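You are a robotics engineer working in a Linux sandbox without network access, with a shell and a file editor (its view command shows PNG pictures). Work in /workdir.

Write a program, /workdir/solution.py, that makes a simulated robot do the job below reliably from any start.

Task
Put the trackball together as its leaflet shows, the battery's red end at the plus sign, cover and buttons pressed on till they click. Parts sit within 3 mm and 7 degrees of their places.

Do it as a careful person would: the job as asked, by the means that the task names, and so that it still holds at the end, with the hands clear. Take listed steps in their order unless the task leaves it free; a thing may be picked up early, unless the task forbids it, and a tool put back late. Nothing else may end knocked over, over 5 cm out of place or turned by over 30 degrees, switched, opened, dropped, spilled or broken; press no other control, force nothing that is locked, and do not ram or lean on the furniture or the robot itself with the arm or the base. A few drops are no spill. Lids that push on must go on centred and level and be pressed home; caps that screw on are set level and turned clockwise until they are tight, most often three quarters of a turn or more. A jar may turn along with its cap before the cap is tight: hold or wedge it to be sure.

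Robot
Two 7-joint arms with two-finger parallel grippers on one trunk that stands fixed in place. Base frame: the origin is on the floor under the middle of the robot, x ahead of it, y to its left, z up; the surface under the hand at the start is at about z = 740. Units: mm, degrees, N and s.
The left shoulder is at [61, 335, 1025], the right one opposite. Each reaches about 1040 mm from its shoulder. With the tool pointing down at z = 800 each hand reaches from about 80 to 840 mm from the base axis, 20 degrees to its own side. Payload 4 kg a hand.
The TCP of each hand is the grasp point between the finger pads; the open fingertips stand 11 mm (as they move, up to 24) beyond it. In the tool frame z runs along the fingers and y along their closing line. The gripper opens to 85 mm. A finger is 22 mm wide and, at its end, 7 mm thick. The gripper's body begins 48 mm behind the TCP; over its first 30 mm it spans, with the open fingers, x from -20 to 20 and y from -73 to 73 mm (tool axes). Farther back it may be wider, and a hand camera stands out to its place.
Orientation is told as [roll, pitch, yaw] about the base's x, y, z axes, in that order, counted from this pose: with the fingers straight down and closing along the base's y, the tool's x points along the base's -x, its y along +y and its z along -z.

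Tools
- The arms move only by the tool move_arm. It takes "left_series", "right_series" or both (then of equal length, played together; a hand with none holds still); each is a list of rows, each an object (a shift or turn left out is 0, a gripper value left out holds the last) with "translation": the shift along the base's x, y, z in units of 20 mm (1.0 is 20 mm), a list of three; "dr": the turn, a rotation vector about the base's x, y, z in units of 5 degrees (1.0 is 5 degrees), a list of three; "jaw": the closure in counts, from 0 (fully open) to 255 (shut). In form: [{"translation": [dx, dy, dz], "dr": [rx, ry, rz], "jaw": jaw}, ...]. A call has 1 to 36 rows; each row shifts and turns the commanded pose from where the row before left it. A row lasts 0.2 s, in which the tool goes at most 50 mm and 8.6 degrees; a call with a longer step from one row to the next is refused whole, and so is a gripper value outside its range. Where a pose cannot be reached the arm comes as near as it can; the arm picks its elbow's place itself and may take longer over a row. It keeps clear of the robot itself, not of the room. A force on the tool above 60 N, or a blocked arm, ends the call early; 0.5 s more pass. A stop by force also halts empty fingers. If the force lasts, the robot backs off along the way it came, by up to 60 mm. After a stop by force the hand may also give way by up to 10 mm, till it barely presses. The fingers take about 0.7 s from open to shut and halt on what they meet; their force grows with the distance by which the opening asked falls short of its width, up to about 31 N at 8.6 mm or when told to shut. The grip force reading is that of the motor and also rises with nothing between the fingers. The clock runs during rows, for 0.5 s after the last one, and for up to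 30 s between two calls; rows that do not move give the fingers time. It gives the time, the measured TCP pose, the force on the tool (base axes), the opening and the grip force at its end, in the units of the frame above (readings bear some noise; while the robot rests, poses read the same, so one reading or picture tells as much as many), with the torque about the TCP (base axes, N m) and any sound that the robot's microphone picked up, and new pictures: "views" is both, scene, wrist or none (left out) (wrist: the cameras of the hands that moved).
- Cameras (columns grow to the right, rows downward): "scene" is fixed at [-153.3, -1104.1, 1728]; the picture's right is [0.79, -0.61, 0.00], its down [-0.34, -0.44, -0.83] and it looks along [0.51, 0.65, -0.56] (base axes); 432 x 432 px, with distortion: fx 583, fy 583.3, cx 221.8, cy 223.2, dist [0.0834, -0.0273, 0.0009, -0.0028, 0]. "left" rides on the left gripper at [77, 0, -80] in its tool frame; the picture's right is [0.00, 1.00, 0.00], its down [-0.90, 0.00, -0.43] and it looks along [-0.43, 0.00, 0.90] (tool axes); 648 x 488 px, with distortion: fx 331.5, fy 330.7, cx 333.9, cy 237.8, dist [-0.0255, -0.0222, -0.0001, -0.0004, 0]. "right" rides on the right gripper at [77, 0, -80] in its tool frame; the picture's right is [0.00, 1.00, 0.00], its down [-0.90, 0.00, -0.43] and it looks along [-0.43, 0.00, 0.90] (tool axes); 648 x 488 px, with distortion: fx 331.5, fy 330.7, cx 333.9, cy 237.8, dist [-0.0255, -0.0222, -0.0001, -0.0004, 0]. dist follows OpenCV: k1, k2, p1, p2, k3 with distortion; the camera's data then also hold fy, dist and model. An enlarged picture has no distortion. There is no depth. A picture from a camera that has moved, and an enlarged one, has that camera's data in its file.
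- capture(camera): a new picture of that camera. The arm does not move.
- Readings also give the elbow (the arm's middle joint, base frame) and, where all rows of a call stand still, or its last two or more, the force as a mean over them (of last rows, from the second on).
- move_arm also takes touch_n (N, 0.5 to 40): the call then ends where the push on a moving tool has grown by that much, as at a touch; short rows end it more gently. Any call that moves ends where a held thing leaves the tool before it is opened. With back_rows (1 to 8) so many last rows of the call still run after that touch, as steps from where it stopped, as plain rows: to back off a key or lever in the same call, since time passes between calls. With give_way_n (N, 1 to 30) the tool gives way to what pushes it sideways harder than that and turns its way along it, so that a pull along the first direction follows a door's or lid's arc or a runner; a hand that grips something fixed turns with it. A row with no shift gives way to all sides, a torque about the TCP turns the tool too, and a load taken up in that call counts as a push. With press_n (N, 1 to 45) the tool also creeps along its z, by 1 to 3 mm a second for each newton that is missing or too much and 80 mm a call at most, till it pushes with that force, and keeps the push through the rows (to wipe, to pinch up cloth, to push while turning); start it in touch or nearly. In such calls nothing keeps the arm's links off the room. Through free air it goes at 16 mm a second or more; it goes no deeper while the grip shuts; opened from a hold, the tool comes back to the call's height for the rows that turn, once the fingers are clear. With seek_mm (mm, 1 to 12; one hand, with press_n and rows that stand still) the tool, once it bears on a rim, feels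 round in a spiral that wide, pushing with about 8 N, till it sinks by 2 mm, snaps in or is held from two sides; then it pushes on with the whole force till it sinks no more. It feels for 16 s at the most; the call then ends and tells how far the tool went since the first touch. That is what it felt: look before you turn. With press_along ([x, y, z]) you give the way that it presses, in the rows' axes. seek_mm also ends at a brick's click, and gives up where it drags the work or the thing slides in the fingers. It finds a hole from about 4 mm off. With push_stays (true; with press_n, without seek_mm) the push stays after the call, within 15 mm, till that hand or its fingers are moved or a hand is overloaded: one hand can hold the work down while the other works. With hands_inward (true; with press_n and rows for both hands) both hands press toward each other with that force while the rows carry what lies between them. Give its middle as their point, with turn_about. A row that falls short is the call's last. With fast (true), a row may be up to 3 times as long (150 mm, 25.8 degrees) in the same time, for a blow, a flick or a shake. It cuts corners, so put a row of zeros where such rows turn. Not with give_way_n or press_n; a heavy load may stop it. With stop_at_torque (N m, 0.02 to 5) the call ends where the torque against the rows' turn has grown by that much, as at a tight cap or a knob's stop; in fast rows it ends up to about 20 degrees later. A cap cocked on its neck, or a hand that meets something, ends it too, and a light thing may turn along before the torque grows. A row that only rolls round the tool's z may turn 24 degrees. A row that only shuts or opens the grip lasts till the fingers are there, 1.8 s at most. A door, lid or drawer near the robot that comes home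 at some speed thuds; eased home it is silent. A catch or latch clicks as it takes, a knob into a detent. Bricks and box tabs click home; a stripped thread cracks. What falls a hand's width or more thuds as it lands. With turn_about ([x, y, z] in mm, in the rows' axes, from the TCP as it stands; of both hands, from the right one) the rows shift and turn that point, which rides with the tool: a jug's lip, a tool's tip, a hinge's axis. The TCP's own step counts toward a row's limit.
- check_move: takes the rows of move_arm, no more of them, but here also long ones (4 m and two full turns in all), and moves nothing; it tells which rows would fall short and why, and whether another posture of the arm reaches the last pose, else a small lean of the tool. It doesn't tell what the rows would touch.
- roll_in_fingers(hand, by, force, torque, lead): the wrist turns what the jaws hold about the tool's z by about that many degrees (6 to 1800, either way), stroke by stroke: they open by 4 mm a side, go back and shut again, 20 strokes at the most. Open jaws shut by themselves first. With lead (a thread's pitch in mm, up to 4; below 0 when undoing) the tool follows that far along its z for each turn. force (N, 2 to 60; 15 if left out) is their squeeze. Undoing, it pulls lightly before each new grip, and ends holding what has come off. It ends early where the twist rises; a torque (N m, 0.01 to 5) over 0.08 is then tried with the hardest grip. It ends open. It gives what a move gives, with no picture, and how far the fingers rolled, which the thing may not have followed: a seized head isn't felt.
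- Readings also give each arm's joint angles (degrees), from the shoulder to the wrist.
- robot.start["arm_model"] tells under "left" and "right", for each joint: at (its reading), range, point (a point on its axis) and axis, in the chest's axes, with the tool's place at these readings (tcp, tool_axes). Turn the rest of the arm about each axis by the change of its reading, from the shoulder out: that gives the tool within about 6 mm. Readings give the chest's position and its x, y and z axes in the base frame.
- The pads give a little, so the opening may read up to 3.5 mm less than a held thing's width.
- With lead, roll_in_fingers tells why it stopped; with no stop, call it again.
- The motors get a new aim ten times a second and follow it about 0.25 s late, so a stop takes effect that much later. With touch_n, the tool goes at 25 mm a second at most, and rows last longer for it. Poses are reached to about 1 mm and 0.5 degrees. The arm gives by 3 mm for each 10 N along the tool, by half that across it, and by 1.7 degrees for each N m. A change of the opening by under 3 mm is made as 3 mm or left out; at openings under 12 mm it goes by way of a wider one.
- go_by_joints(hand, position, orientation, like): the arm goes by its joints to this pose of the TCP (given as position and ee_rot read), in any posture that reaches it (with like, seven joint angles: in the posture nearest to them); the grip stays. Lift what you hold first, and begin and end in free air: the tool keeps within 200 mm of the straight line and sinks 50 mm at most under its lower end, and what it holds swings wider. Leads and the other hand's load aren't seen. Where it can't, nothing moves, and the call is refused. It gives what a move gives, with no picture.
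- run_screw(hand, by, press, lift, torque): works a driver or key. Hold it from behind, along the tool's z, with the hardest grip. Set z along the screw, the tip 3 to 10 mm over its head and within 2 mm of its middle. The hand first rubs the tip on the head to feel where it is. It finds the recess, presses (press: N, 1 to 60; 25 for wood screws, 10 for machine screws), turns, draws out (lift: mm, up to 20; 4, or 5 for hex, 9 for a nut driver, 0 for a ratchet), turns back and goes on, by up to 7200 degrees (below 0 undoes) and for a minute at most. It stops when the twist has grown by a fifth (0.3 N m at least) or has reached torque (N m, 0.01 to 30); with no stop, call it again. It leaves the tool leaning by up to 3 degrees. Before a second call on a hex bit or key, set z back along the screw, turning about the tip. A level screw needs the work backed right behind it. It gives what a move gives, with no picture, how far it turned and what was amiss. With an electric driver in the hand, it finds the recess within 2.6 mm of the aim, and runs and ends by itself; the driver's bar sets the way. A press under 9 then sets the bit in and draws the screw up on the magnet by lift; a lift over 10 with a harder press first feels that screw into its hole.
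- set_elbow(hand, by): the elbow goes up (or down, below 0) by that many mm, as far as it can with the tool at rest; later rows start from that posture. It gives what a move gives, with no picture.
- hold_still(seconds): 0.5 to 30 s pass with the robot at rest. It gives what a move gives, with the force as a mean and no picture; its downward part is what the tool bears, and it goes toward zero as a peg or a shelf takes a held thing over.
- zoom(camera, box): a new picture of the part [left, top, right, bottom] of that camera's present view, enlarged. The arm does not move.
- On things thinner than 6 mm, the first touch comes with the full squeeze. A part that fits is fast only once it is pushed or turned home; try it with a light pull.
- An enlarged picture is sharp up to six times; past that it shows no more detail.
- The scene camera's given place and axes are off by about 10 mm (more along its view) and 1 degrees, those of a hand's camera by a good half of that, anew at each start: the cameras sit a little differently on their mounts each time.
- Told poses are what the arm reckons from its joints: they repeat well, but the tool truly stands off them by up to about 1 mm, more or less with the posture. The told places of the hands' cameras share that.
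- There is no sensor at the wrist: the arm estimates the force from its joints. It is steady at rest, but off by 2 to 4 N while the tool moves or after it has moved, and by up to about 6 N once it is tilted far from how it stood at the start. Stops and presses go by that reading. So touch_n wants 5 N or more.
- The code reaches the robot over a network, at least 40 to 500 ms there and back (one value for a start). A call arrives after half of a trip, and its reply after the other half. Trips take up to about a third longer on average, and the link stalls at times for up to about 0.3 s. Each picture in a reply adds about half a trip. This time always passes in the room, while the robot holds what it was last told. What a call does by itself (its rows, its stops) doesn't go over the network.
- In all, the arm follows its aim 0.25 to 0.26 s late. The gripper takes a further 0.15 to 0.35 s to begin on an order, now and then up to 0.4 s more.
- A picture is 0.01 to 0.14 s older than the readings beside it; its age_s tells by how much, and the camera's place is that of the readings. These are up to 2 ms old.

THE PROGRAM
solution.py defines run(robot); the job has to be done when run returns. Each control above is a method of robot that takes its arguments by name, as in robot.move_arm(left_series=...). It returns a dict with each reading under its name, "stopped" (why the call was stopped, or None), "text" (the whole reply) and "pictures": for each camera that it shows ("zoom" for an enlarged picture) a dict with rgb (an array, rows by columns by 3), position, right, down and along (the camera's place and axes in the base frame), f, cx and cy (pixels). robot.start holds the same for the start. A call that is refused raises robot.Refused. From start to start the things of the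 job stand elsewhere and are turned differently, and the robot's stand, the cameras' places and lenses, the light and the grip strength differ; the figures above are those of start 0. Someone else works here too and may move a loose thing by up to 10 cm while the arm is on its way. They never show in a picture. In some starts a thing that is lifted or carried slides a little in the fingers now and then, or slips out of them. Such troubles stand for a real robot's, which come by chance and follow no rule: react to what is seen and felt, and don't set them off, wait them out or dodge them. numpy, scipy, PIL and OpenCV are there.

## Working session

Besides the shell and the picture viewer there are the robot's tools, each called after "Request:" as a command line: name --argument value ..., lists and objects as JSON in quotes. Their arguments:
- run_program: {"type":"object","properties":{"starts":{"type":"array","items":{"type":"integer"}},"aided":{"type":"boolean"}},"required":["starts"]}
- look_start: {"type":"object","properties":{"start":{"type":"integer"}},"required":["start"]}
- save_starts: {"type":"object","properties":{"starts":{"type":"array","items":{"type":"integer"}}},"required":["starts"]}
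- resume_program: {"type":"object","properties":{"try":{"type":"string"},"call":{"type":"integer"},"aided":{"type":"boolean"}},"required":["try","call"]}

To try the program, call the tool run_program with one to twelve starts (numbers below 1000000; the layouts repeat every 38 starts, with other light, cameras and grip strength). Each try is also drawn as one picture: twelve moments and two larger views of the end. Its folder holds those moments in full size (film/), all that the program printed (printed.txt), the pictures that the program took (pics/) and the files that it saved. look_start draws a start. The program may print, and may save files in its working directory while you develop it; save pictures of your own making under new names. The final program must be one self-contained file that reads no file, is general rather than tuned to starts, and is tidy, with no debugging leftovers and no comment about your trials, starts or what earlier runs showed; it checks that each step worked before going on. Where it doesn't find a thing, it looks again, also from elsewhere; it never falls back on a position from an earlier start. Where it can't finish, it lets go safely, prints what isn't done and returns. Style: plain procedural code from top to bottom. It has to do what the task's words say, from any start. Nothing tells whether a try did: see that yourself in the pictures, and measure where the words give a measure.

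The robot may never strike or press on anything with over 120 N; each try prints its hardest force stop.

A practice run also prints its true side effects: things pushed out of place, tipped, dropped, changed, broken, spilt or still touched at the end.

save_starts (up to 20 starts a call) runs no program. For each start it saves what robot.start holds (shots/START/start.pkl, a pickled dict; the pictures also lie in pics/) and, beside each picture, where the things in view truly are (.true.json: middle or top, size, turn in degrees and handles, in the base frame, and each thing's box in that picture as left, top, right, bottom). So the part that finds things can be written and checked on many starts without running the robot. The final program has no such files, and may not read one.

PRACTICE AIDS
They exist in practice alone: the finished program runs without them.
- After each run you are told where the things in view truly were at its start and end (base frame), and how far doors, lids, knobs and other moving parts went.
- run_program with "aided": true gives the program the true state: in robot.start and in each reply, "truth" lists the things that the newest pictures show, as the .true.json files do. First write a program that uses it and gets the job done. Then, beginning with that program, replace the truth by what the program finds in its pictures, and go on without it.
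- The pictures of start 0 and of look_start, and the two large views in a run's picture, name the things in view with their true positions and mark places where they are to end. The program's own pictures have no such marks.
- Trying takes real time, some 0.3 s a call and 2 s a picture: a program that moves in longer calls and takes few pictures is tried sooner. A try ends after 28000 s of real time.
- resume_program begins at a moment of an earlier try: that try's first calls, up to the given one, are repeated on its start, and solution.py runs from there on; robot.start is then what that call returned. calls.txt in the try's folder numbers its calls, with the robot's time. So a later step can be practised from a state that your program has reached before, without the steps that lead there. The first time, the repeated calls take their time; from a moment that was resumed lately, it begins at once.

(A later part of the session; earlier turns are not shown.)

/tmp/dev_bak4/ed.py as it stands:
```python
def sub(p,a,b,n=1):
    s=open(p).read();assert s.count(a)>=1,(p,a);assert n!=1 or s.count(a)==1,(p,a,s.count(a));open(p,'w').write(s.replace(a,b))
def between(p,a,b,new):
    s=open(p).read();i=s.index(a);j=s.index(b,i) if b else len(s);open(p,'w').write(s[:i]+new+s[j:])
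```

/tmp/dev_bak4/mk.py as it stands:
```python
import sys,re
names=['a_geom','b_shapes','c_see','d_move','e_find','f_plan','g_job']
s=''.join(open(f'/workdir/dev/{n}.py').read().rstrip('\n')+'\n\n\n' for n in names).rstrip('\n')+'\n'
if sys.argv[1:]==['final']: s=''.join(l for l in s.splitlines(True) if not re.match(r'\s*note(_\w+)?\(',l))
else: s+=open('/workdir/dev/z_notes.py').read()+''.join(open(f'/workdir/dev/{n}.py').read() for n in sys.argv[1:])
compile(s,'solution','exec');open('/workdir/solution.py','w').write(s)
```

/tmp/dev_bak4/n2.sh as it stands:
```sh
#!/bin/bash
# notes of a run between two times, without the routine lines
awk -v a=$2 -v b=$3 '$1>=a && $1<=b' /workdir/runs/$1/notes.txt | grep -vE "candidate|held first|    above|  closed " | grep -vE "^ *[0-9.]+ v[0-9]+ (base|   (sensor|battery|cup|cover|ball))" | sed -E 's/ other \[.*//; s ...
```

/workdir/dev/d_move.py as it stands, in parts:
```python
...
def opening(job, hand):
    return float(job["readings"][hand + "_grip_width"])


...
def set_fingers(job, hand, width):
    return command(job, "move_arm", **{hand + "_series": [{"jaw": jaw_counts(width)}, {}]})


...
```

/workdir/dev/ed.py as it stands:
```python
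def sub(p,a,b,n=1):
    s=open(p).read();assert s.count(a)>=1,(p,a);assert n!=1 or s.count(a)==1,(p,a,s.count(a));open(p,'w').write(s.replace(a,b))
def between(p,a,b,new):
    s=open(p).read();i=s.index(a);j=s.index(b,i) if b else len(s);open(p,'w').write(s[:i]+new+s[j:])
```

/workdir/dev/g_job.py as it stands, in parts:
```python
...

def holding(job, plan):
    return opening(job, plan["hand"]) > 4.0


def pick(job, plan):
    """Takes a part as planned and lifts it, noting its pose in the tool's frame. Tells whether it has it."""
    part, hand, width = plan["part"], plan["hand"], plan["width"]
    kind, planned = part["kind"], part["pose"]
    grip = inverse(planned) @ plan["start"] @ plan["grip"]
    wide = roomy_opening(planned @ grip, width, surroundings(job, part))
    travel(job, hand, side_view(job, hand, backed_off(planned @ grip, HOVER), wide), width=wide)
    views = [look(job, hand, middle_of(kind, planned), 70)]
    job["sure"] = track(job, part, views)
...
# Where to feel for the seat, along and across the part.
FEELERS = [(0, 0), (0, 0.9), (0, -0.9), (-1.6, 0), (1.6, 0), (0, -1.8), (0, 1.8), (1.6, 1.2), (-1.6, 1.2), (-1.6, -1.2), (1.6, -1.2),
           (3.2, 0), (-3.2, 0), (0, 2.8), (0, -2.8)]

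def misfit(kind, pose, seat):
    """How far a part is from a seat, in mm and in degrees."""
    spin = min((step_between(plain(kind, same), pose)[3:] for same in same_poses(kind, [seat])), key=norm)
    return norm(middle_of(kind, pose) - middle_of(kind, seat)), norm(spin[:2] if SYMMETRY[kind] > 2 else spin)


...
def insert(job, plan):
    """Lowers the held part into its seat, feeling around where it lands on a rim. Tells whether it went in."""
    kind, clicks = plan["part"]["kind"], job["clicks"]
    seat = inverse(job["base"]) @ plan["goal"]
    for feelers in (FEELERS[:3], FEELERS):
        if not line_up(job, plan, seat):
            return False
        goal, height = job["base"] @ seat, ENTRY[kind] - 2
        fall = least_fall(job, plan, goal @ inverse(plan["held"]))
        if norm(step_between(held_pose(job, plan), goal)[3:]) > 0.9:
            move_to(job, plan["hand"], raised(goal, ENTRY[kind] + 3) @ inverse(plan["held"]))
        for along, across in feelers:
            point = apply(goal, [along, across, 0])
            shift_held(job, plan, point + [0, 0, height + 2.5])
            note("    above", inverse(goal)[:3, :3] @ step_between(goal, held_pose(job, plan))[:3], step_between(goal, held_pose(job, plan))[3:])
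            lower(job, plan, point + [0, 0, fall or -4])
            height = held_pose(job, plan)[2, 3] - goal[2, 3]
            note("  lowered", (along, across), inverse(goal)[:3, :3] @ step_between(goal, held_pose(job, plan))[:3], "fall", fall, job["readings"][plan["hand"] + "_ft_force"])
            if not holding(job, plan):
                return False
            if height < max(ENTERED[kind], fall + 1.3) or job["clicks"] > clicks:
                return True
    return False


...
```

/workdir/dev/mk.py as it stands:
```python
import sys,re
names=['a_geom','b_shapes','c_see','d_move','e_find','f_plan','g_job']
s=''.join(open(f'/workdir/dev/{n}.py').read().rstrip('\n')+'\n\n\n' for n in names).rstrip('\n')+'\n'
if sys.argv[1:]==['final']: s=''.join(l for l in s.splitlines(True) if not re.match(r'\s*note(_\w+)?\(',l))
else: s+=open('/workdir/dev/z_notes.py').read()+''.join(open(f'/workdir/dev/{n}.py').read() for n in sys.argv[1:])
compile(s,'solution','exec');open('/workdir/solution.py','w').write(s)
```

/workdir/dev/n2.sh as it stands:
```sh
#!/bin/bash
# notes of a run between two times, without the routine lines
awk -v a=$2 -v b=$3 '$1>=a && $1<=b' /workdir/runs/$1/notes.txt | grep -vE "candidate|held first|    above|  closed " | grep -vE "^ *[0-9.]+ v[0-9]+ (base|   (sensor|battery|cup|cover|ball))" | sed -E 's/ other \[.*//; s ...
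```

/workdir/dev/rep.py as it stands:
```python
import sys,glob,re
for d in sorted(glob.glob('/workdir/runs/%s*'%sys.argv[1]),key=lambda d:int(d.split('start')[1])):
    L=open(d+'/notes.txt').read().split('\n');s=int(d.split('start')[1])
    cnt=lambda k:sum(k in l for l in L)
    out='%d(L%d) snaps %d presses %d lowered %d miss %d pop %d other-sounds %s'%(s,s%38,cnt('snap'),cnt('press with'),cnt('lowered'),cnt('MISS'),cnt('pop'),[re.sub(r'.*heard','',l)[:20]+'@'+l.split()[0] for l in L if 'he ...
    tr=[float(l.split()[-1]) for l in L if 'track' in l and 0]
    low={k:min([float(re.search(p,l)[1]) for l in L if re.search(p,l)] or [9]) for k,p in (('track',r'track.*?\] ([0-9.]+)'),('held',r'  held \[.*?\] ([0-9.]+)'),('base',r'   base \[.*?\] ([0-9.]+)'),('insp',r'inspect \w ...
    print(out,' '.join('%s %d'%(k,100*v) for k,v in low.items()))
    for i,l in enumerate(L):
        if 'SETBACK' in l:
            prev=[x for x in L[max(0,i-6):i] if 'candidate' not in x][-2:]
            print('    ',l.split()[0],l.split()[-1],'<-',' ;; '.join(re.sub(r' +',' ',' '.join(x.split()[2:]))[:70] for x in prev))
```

```bash
cd /workdir/dev && python3 rep.py 033
```

```text
152(L0) snaps 3 presses 3 lowered 7 miss 0 pop 0 other-sounds [] track 0 held 78 base 80 insp 75 still 84
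     180.7 ['battery'] <- held [-0.17 0.04 0.64 -0.07 0. 0.21] 0.99 ;; [move_arm] ["stopped in row 5 (left hand): the force on the tool chang
     230.0 ['cup'] <- track cup 1 [ 0.65 0.19 0.78 -2. 0.38 -0. ] 0.83 [ 0.11 0.4 -0.78 2. - ;; track cup 1 [ 0. -0.61 -0.03 -0.08 0.04 -0. ] 0.00 [ 0.02 -0.03 0.03 0
153(L1) snaps 3 presses 3 lowered 7 miss 0 pop 0 other-sounds [] track 79 held 74 base 69 insp 65 still 68
154(L2) snaps 3 presses 3 lowered 10 miss 0 pop 0 other-sounds [] track 90 held 73 base 84 insp 70 still 67
155(L3) snaps 3 presses 3 lowered 10 miss 0 pop 0 other-sounds [] track 85 held 76 base 89 insp 78 still 72
156(L4) snaps 3 presses 3 lowered 7 miss 0 pop 0 other-sounds [] track 88 held 78 base 88 insp 73 still 76
157(L5) snaps 3 presses 3 lowered 12 miss 0 pop 0 other-sounds [] track 77 held 63 base 77 insp 62 still 77
158(L6) snaps 3 presses 3 lowered 13 miss 0 pop 0 other-sounds [] track 85 held 72 base 84 insp 68 still 84
159(L7) snaps 3 presses 3 lowered 10 miss 1 pop 0 other-sounds [] track 79 held 70 base 72 insp 67 still 79
     214.8 ['cover'] <- MISS right [ 61.68 152.99 -11.52 0.02 -0.1 74.53] [ 28.9 45.2 16.5 82. ;; set down [ 568. -168. 740.]
160(L8) snaps 3 presses 3 lowered 10 miss 0 pop 0 other-sounds [] track 80 held 72 base 74 insp 69 still 65
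161(L9) snaps 3 presses 3 lowered 10 miss 0 pop 0 other-sounds [] track 84 held 76 base 78 insp 68 still 64
163(L11) snaps 3 presses 3 lowered 7 miss 0 pop 0 other-sounds [] track 73 held 76 base 76 insp 68 still 69
164(L12) snaps 3 presses 3 lowered 7 miss 0 pop 0 other-sounds [] track 80 held 66 base 73 insp 76 still 78
```

```bash
cd /workdir/dev && ./n2.sh 033_start159 170 250 200; for s in 154 155 157 158 159 160 161; do echo == $s; grep -E "PLAN|lowered" ../runs/033_start$s/notes.txt | awk '/PLAN/{p=$4" "$5" "$6;n=0} /lowered/{n++; if(n==2)print p, prev; if(n>=2)print p,$0; prev=$0}' | sed -E 's/ +/ /g' | cut -c1-110; done
```

```text
173.1 v40 held [-0.05 -0.04 0.2 0.01 -0.06 -0. ] 0.70 
173.1 v41 base [-0.17 -0.72 -0.18 -0.02 0.01 0.1 ] 0.83 71
174.5 v42 held [-0.03 -0.02 0.11 0. -0.07 -0. ] 0.72 
174.5 v43 base [-1.07 0.15 -0.22 -0. -0.01 -0.02] 0.91 68
177.7 v43 lowered (0, 0) [-0.56 -0.23 0.4 ] fall 0.00 [ 0.4 -0.6 2. ]
184.4 v45 base [ 0.99 0.2 -0.15 0.01 0.03 0.03] 0.99 350
184.4 v45 inspect cup 0.99 [[0.37 0.64]] 
184.4 v45 still battery 0.87 (2.2929526355097845, 1.9436967901694857)
184.4 v45 PLAN cover right 38 [87.6 -0. -0. ] [-179.07 0. 0. ] [ 0. 0. 33.94] 0.33 False
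199.7 v46 track cover 1 [-1.07 0.53 -1.36 -1.12 0.88 0.15] 1.00 [ 0.41 0.56 1.36 1.12 -0.88 -0.07] 0.84
201.3 v47 track cover 1 [ 0.24 -0.59 0.19 0.58 -0.13 0.08] 0.96 [-0.04 0.11 -0.19 -0.58 0.13 0.02] 0.96
201.3 v47 track cover 2 [-0.13 0.59 -0.81 1.32 -0.11 -0.24] 0.99 [ 0.06 -0.4 0.81 -1.32 0.12 0.2 ] 0.99
201.3 v47 pick at [ 560.1 -182.87 740. ] 87.73 open 52 
204.7 v47 down [ 0.09 -0.59 0.39 -0.15 -0.04 0.26]
206.5 v48 grip [ 0.23 -0.04 0.04 -0.01 -0.1 0.17] 0.98 
209.5 v48 STOP 4 the held thing left the too
209.5 v48 MISS right [ 61.68 152.99 -11.52 0.02 -0.1 74.53] [ 28.9 45.2 16.5 82.5 -14.3 54.4 -82.1]
209.5 v48 set down [ 568. -168. 740.]
214.8 v48 SETBACK ['cover']
242.8 v57 base [ 0.16 -0.23 -0.27 0.04 0.09 -0.12] 0.83 1005
242.8 v57 button [ 656.42 -254.6 740. ] 132.62 up [0. 0. 1.]
242.8 v57 button [ 658.49 -148.84 747. ] -1.72 up [-0. -0. 1.]
242.8 v57 PLAN cover right 38 [92.46 0. -0. ] [-179.05 0. 0. ] [ 0. 0. 33.94] 0.33 False
== 154
sensor left 24 101.5 v21 lowered (0, 0) [ 0.06 -0.31 10.6 ] fall 5.00 [-1.2 -0.1 -0.5]
sensor left 24 103.7 v21 lowered (0, 0.9) [-0.02 2.01 10.7 ] fall 5.00 [-1.2 1.9 -1.3]
sensor left 24 105.9 v21 lowered (0, -0.9) [ 0.15 -1.13 10.5 ] fall 5.00 [-1.1 -0.1 -0.1]
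sensor left 24 111.5 v25 lowered (0, 0) [0.18 0.33 5.05] fall 5.00 [-0.9 0.6 0. ]
== 155
sensor left 24 107.1 v21 lowered (0, 0) [-0.1 0.47 9.13] fall 0.00 [-2.2 0.6 1. ]
sensor left 24 109.9 v21 lowered (0, 0.9) [0.34 0.46 9.43] fall 0.00 [-1. 1.9 -1.2]
sensor left 24 112.1 v21 lowered (0, -0.9) [-0. -0.5 10.13] fall 0.00 [-1.4 0.5 -0.6]
sensor left 24 118.7 v25 lowered (0, 0) [-0.24 0.72 -0.84] fall 0.00 [-0.6 3.4 2.1]
== 157
sensor left 24 116.5 v21 lowered (0, 0) [ 0.69 0.58 10.99] fall 0.00 [ 1.7 0.5 -1.1]
sensor left 24 118.5 v21 lowered (0, 0.9) [-0.23 0.66 10.89] fall 0.00 [ 0.5 1. -2.5]
sensor left 24 120.4 v21 lowered (0, -0.9) [-0.01 -0.93 11.09] fall 0.00 [ 0.7 0.7 -1.6]
sensor left 24 126.4 v25 lowered (0, 0) [-0.17 0.85 11.26] fall 0.00 [ 0. -2.2 1.1]
sensor left 24 128.4 v25 lowered (0, 0.9) [-0.2 0.34 11.26] fall 0.00 [ 1.1 -0.4 1. ]
sensor left 24 130.9 v25 lowered (0, -0.9) [ 0.63 -0.56 0.46] fall 0.00 [-0.4 -0.5 1.1]
== 158
sensor left 24 99.0 v20 lowered (0, 0) [-0.01 0.01 11.02] fall 5.00 [ 1. -1.6 1.8]
sensor left 24 100.9 v20 lowered (0, 0.9) [ 0.42 0.8 10.71] fall 5.00 [ 1. -0.4 1.5]
sensor left 24 102.8 v20 lowered (0, -0.9) [-0.82 -1. 11.41] fall 5.00 [-0.2 -1.2 1.4]
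sensor left 24 107.7 v24 lowered (0, 0) [ 0.23 -0.18 11.18] fall 5.00 [0.6 0. 2. ]
sensor left 24 109.6 v24 lowered (0, 0.9) [-0.19 0.93 11.09] fall 5.00 [ 1. -1.2 2.2]
sensor left 24 111.6 v24 lowered (0, -0.9) [-0.1 -1.31 11.09] fall 5.00 [ 2.2 -1.9 1.3]
sensor left 24 113.3 v24 lowered (-1.6, 0) [-0.93 -0.17 5.1 ] fall 5.00 [ 0.9 -2.2 -0.1]
== 159
sensor right 24 103.0 v21 lowered (0, 0) [-0.38 0.3 10.53] fall 5.00 [-1.3 1.6 0.4]
sensor right 24 105.1 v21 lowered (0, 0.9) [-0.17 0.8 10.43] fall 5.00 [0.1 0.3 1.2]
sensor right 24 107.2 v21 lowered (0, -0.9) [ 0.61 -0.32 7.63] fall 5.00 [-0.5 0.1 2.8]
sensor right 24 112.2 v25 lowered (0, 0) [0.33 0.16 6.03] fall 5.00 [1.2 0.4 2.2]
== 160
sensor right 24 97.6 v21 lowered (0, 0) [-0.26 0.54 10.77] fall 5.00 [-0.7 -1.6 1.3]
sensor right 24 99.4 v21 lowered (0, 0.9) [-0.26 0.94 10.67] fall 5.00 [-0.1 -1.1 1. ]
sensor right 24 101.4 v21 lowered (0, -0.9) [-0.16 -1.11 10.57] fall 5.00 [0.5 0. 0.2]
sensor right 24 106.1 v25 lowered (0, 0) [0.49 0.19 4.49] fall 5.00 [-1.1 0.3 1.2]
== 161
sensor left 24 107.3 v21 lowered (0, 0) [ 0.04 -0.65 10.93] fall 0.00 [-0.8 -0.7 0.1]
sensor left 24 109.4 v21 lowered (0, 0.9) [-0.47 1.06 10.93] fall 0.00 [-0.2 -1.3 -0.3]
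sensor left 24 111.6 v21 lowered (0, -0.9) [ 0.56 -1.28 10.83] fall 0.00 [-0.3 -1.5 -0.2]
sensor left 24 117.5 v25 lowered (0, 0) [0.3 0.16 0.21] fall 0.00 [-0.5 -0.8 0.6]
```

```bash
cd /workdir/dev && for s in 154 160 161 158; do echo == $s; awk '/PLAN sensor/{f=1} /PLAN battery/{f=0} f' ../runs/033_start$s/notes.txt | grep -vE "held first|track|closed" | sed -E 's/ other \[.*//; s/\[move_arm\] .."?stopped in row ([0-9]+).*/STOP \1/; s/ +/ /g' | cut -c1-130; done
```

```text
== 154
 59.9 v14 PLAN sensor left 24 [58.63 -0. 0. ] [-83.96 -0. -0. ] [ 0. 0. 25.45] 1.33 False
 83.2 v16 pick at [574.44 113.92 740. ] 58.60 open 38 
 86.8 v16 down [ 0.73 -0.07 -0.37 0.16 0.27 -0.27]
 88.4 v17 grip [ 0.74 0.09 0.06 0. 0.09 -0.17] 0.96 
 96.4 v18 held [-0.09 -0.04 0.01 0. 0.05 0.02] 0.98 
 96.4 v19 base [-0.2 0.28 -0.17 -0. -0.02 0.06] 0.96 98
 98.1 v20 held [-0.11 -0.02 0.06 -0. 0.06 -0.05] 0.97 
 98.1 v21 base [-0.31 -0.26 -0.15 -0.01 -0.01 0.03] 0.99 84
 99.6 v21 above [ 0.02 0.09 11.7 ] [0.24 0.36 0.04]
 101.5 v21 lowered (0, 0) [ 0.06 -0.31 10.6 ] fall 5.00 [-1.2 -0.1 -0.5]
 102.3 v21 above [-0.63 0.76 12.8 ] [0.06 0.14 0.04]
 103.7 v21 STOP 2
 103.7 v21 lowered (0, 0.9) [-0.02 2.01 10.7 ] fall 5.00 [-1.2 1.9 -1.3]
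 104.5 v21 above [ 0.51 -1.53 13. ] [-0.11 -0.18 -0.06]
 105.9 v21 STOP 2
 105.9 v21 lowered (0, -0.9) [ 0.15 -1.13 10.5 ] fall 5.00 [-1.1 -0.1 -0.1]
 107.2 v22 held [-0.08 -0.03 0.01 0. 0.05 0.03] 0.98 
 107.2 v23 base [ 0.1 0.06 -0.14 -0.01 -0.02 -0.1 ] 0.96 108
 109.0 v24 held [-0.11 -0.03 0.04 0. 0.05 0. ] 0.97 
 109.0 v25 base [-0.04 0.03 -0.18 -0.01 -0.02 0.06] 0.95 81
 110.5 v25 above [-0.57 -0.05 12.35] [-0.05 -0.12 0.01]
 111.5 v25 lowered (0, 0) [0.18 0.33 5.05] fall 5.00 [-0.9 0.6 0. ]
 120.8 v27 base [ 0.05 -0.06 -0.45 -0. 0. -0.04] 0.99 353
 120.8 v27 inspect sensor 0.70 [[1.67 0.96]] 
== 160
 55.1 v14 PLAN sensor right 24 [-152.29 27. 0. ] [-90.11 27. 0. ] [-8.72 0. 27.5 ] 6.92 False
 83.7 v16 pick at [619.28 222.15 740. ] 27.71 open 38 
 86.9 v16 down [ 0.07 0.22 0.17 0.19 0.02 -0.09]
 88.4 v17 grip [ 0.65 -0. 0.26 0.05 -0.05 -0.06] 0.92 
 94.0 v18 held [ 0.32 0.01 -0.46 0.01 0.02 -0.03] 0.96 
 94.0 v19 base [-0.36 -0.15 -0.04 -0.01 -0.01 0.12] 1.00 70
 95.2 v20 held [ 0.33 0.01 -0.5 0.01 0.02 -0.02] 0.96 
 95.2 v21 base [-0.18 0.29 -0.12 -0.01 -0.01 0.07] 1.00 69
 96.3 v21 above [ 0.14 0.24 12.27] [ 0.11 -0.06 -0.06]
 97.6 v21 STOP 2
 97.6 v21 lowered (0, 0) [-0.26 0.54 10.77] fall 5.00 [-0.7 -1.6 1.3]
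 98.4 v21 above [ 0.84 0.59 12.87] [ 0.11 0.03 -0.01]
 99.4 v21 STOP 2
 99.4 v21 lowered (0, 0.9) [-0.26 0.94 10.67] fall 5.00 [-0.1 -1.1 1. ]
 100.2 v21 above [ 0.64 -1.17 12.57] [ 0.11 -0.06 -0.06]
 101.4 v21 STOP 2
 101.4 v21 lowered (0, -0.9) [-0.16 -1.11 10.57] fall 5.00 [0.5 0. 0.2]
 102.6 v22 held [ 0.36 0. -0.59 0.02 0. -0.04] 0.96 
 102.6 v23 base [-0.1 -0.18 -0.13 -0.01 -0.01 0.02] 1.00 71
 104.0 v24 held [ 0.36 0.02 -0.63 0.01 -0.01 -0.03] 0.96 
 104.0 v25 base [ 0.1 -0.12 -0.14 -0.01 -0.01 -0.01] 1.00 70
 105.1 v25 above [-0.71 -0.36 12.89] [ 0.11 -0.13 -0.08]
 106.1 v25 lowered (0, 0) [0.49 0.19 4.49] fall 5.00 [-1.1 0.3 1.2]
 114.0 v27 base [-0.15 0.11 -0.26 -0. 0. -0.08] 0.98 364
 114.0 v27 inspect sensor 0.80 [[0.43 0.74]] 
== 161
 57.7 v14 PLAN sensor left 24 [110.7 0. 0. ] [97.06 -0. 0. ] [ 0. 0. 25.45] 1.33 False
 92.8 v16 pick at [597.9 235.87 740. ] 110.89 open 38 
 96.2 v16 down [ 0.36 -0.88 0.57 -0.1 -0.41 -0.13]
 97.8 v17 grip [ 0.64 0.68 0.05 -0.01 -0.06 -0.01] 0.97 
 103.1 v18 held [-0.08 0.06 -0.19 -0. -0.06 -0. ] 0.92 
 103.1 v19 base [-0.73 0.19 -0.06 -0.01 0. -0.27] 0.97 143
 104.8 v20 held [-0.06 0.04 0.04 0. -0.07 0.01] 0.89 
 104.8 v21 base [-0.39 -0.07 0.01 0. -0. 0.05] 0.99 131
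 106.0 v21 above [ 0.12 -0.26 12.84] [ 0.15 -0.07 0.01]
 107.3 v21 STOP 4
 107.3 v21 lowered (0, 0) [ 0.04 -0.65 10.93] fall 0.00 [-0.8 -0.7 0.1]
 108.1 v21 above [ 0.32 1.73 12.93] [ 0.07 -0.28 0.01]
 109.4 v21 STOP 3
 109.4 v21 lowered (0, 0.9) [-0.47 1.06 10.93] fall 0.00 [-0.2 -1.3 -0.3]
 110.2 v21 above [ 0.86 -1.31 12.53] [ 0.06 -0.19 0.01]
 111.6 v21 STOP 4
 111.6 v21 lowered (0, -0.9) [ 0.56 -1.28 10.83] fall 0.00 [-0.3 -1.5 -0.2]
 112.8 v22 held [-0.04 0.06 -0.15 -0. -0.06 -0.04] 0.95 
 112.8 v23 base [-0.21 0.2 -0.01 -0.01 -0. -0.04] 0.97 149
 114.5 v24 held [-0.1 0.04 0.07 0. -0.04 0.04] 0.91 
 114.5 v25 base [-0.11 -0.01 -0.06 0. -0.01 0.06] 0.98 131
 115.7 v25 above [-0.78 0.39 12.71] [ 0.16 -0.12 -0.06]
 117.5 v25 STOP 4
 117.5 v25 lowered (0, 0) [0.3 0.16 0.21] fall 0.00 [-0.5 -0.8 0.6]
 125.0 v27 base [ 0.25 0.16 -0.17 -0.04 0. -0.03] 0.97 375
 125.0 v27 inspect sensor 0.74 [[0.63 0.71]] 
== 158
 57.6 v13 PLAN sensor left 24 [ 38.75 -27. 0. ] [-161.19 -27. 0. ] [ 8.72 0. 27.5 ] 7.10 False
 83.7 v15 pick at [681.85 322.87 740. ] 38.70 open 38 
 87.0 v15 down [-0.29 -0.82 0.57 -0.08 -0. 0.2 ]
 88.5 v16 grip [ 0.43 0.18 -0.13 0.03 0.03 0.11] 0.87 
 95.0 v17 held [-0.03 -0.01 -0.01 -0. -0.02 0. ] 0.79 
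 95.0 v18 base [-0.36 -0.62 -0.19 0.02 -0.04 -0.19] 0.99 147
 96.6 v19 held [-0.03 -0.01 -0.03 0. -0.04 0.01] 0.79 
 96.6 v20 base [-0.13 -0.17 -0.28 0.02 -0.01 -0.02] 1.00 137
 97.8 v20 above [-0.54 0.61 12.42] [-0.16 0.22 -0.09]
 99.0 v20 STOP 2
 99.0 v20 lowered (0, 0) [-0.01 0.01 11.02] fall 5.00 [ 1. -1.6 1.8]
 99.8 v20 above [-0.18 1.52 13.51] [-0.12 0.13 -0.09]
 100.9 v20 STOP 2
 100.9 v20 lowered (0, 0.9) [ 0.42 0.8 10.71] fall 5.00 [ 1. -0.4 1.5]
 101.6 v20 above [ 0.07 -0.56 13.91] [-0.12 0.13 -0.09]
 102.8 v20 STOP 2
 102.8 v20 lowered (0, -0.9) [-0.82 -1. 11.41] fall 5.00 [-0.2 -1.2 1.4]
 104.0 v21 held [-0.08 -0.03 -0.11 -0.01 -0.02 -0.03] 0.75 
 104.0 v22 base [ 0.08 0.28 -0.34 0.02 -0.02 -0. ] 0.99 147
 105.4 v23 held [-0.09 -0.03 -0.14 -0. -0.03 -0.01] 0.72 
 105.4 v24 base [-0.09 -0.03 -0.2 0.02 -0.01 -0.08] 0.99 134
 106.6 v24 above [ 0.19 -0.14 12.49] [ 0.28 -0.37 -0.05]
 107.7 v24 STOP 2
 107.7 v24 lowered (0, 0) [ 0.23 -0.18 11.18] fall 5.00 [0.6 0. 2. ]
 108.5 v24 above [-0.02 1.27 14.08] [ 0.31 -0.46 -0.15]
 109.6 v24 STOP 2
 109.6 v24 lowered (0, 0.9) [-0.19 0.93 11.09] fall 5.00 [ 1. -1.2 2.2]
 110.3 v24 above [-0.69 -0.98 13.38] [ 0.22 -0.49 -0.01]
 111.6 v24 STOP 2
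 111.6 v24 lowered (0, -0.9) [-0.1 -1.31 11.09] fall 5.00 [ 2.2 -1.9 1.3]
 112.3 v24 above [-1.25 0.74 12.98] [ 0.31 -0.46 -0.15]
 113.3 v24 lowered (-1.6, 0) [-0.93 -0.17 5.1 ] fall 5.00 [ 0.9 -2.2 -0.1]
 120.4 v26 base [ 0.19 0.6 -0.08 0.02 -0.05 0.1 ] 0.98 362
 120.4 v26 inspect sensor 0.72 [[1.39 0.79]] 
```

```bash
cd /workdir/dev && python3 - <<'E'
import sys;sys.path.insert(0,'/workdir/dev')
from ed import *
between('g_job.py','def holding','def pick','''def holding(job, plan):
    """Whether the fingers still have the part. If they have closed in on it, they are first given time to shut."""
    if 4.0 < opening(job, plan["hand"]) < plan["width"] - 4.5:
        set_fingers(job, plan["hand"], 0)
    return opening(job, plan["hand"]) > 4.0


''')
between('g_job.py','FEELERS = ','def misfit','''FEELERS = [(0, 0), (0, 0.5), (0, -0.5), (-0.8, 0), (0.8, 0), (0, 1.0), (0, -1.0), (-1.8, 0), (1.8, 0), (0, -1.8), (0, 1.8),
           (1.6, 0.8), (-1.6, 0.8), (-1.6, -0.8), (1.6, -0.8), (3.2, 0), (-3.2, 0), (0, 2.8), (0, -2.8)]


''')
sub('g_job.py','FEELERS[:3]','FEELERS[:5]')
E
python3 mk.py
```

```text
(no output)
```

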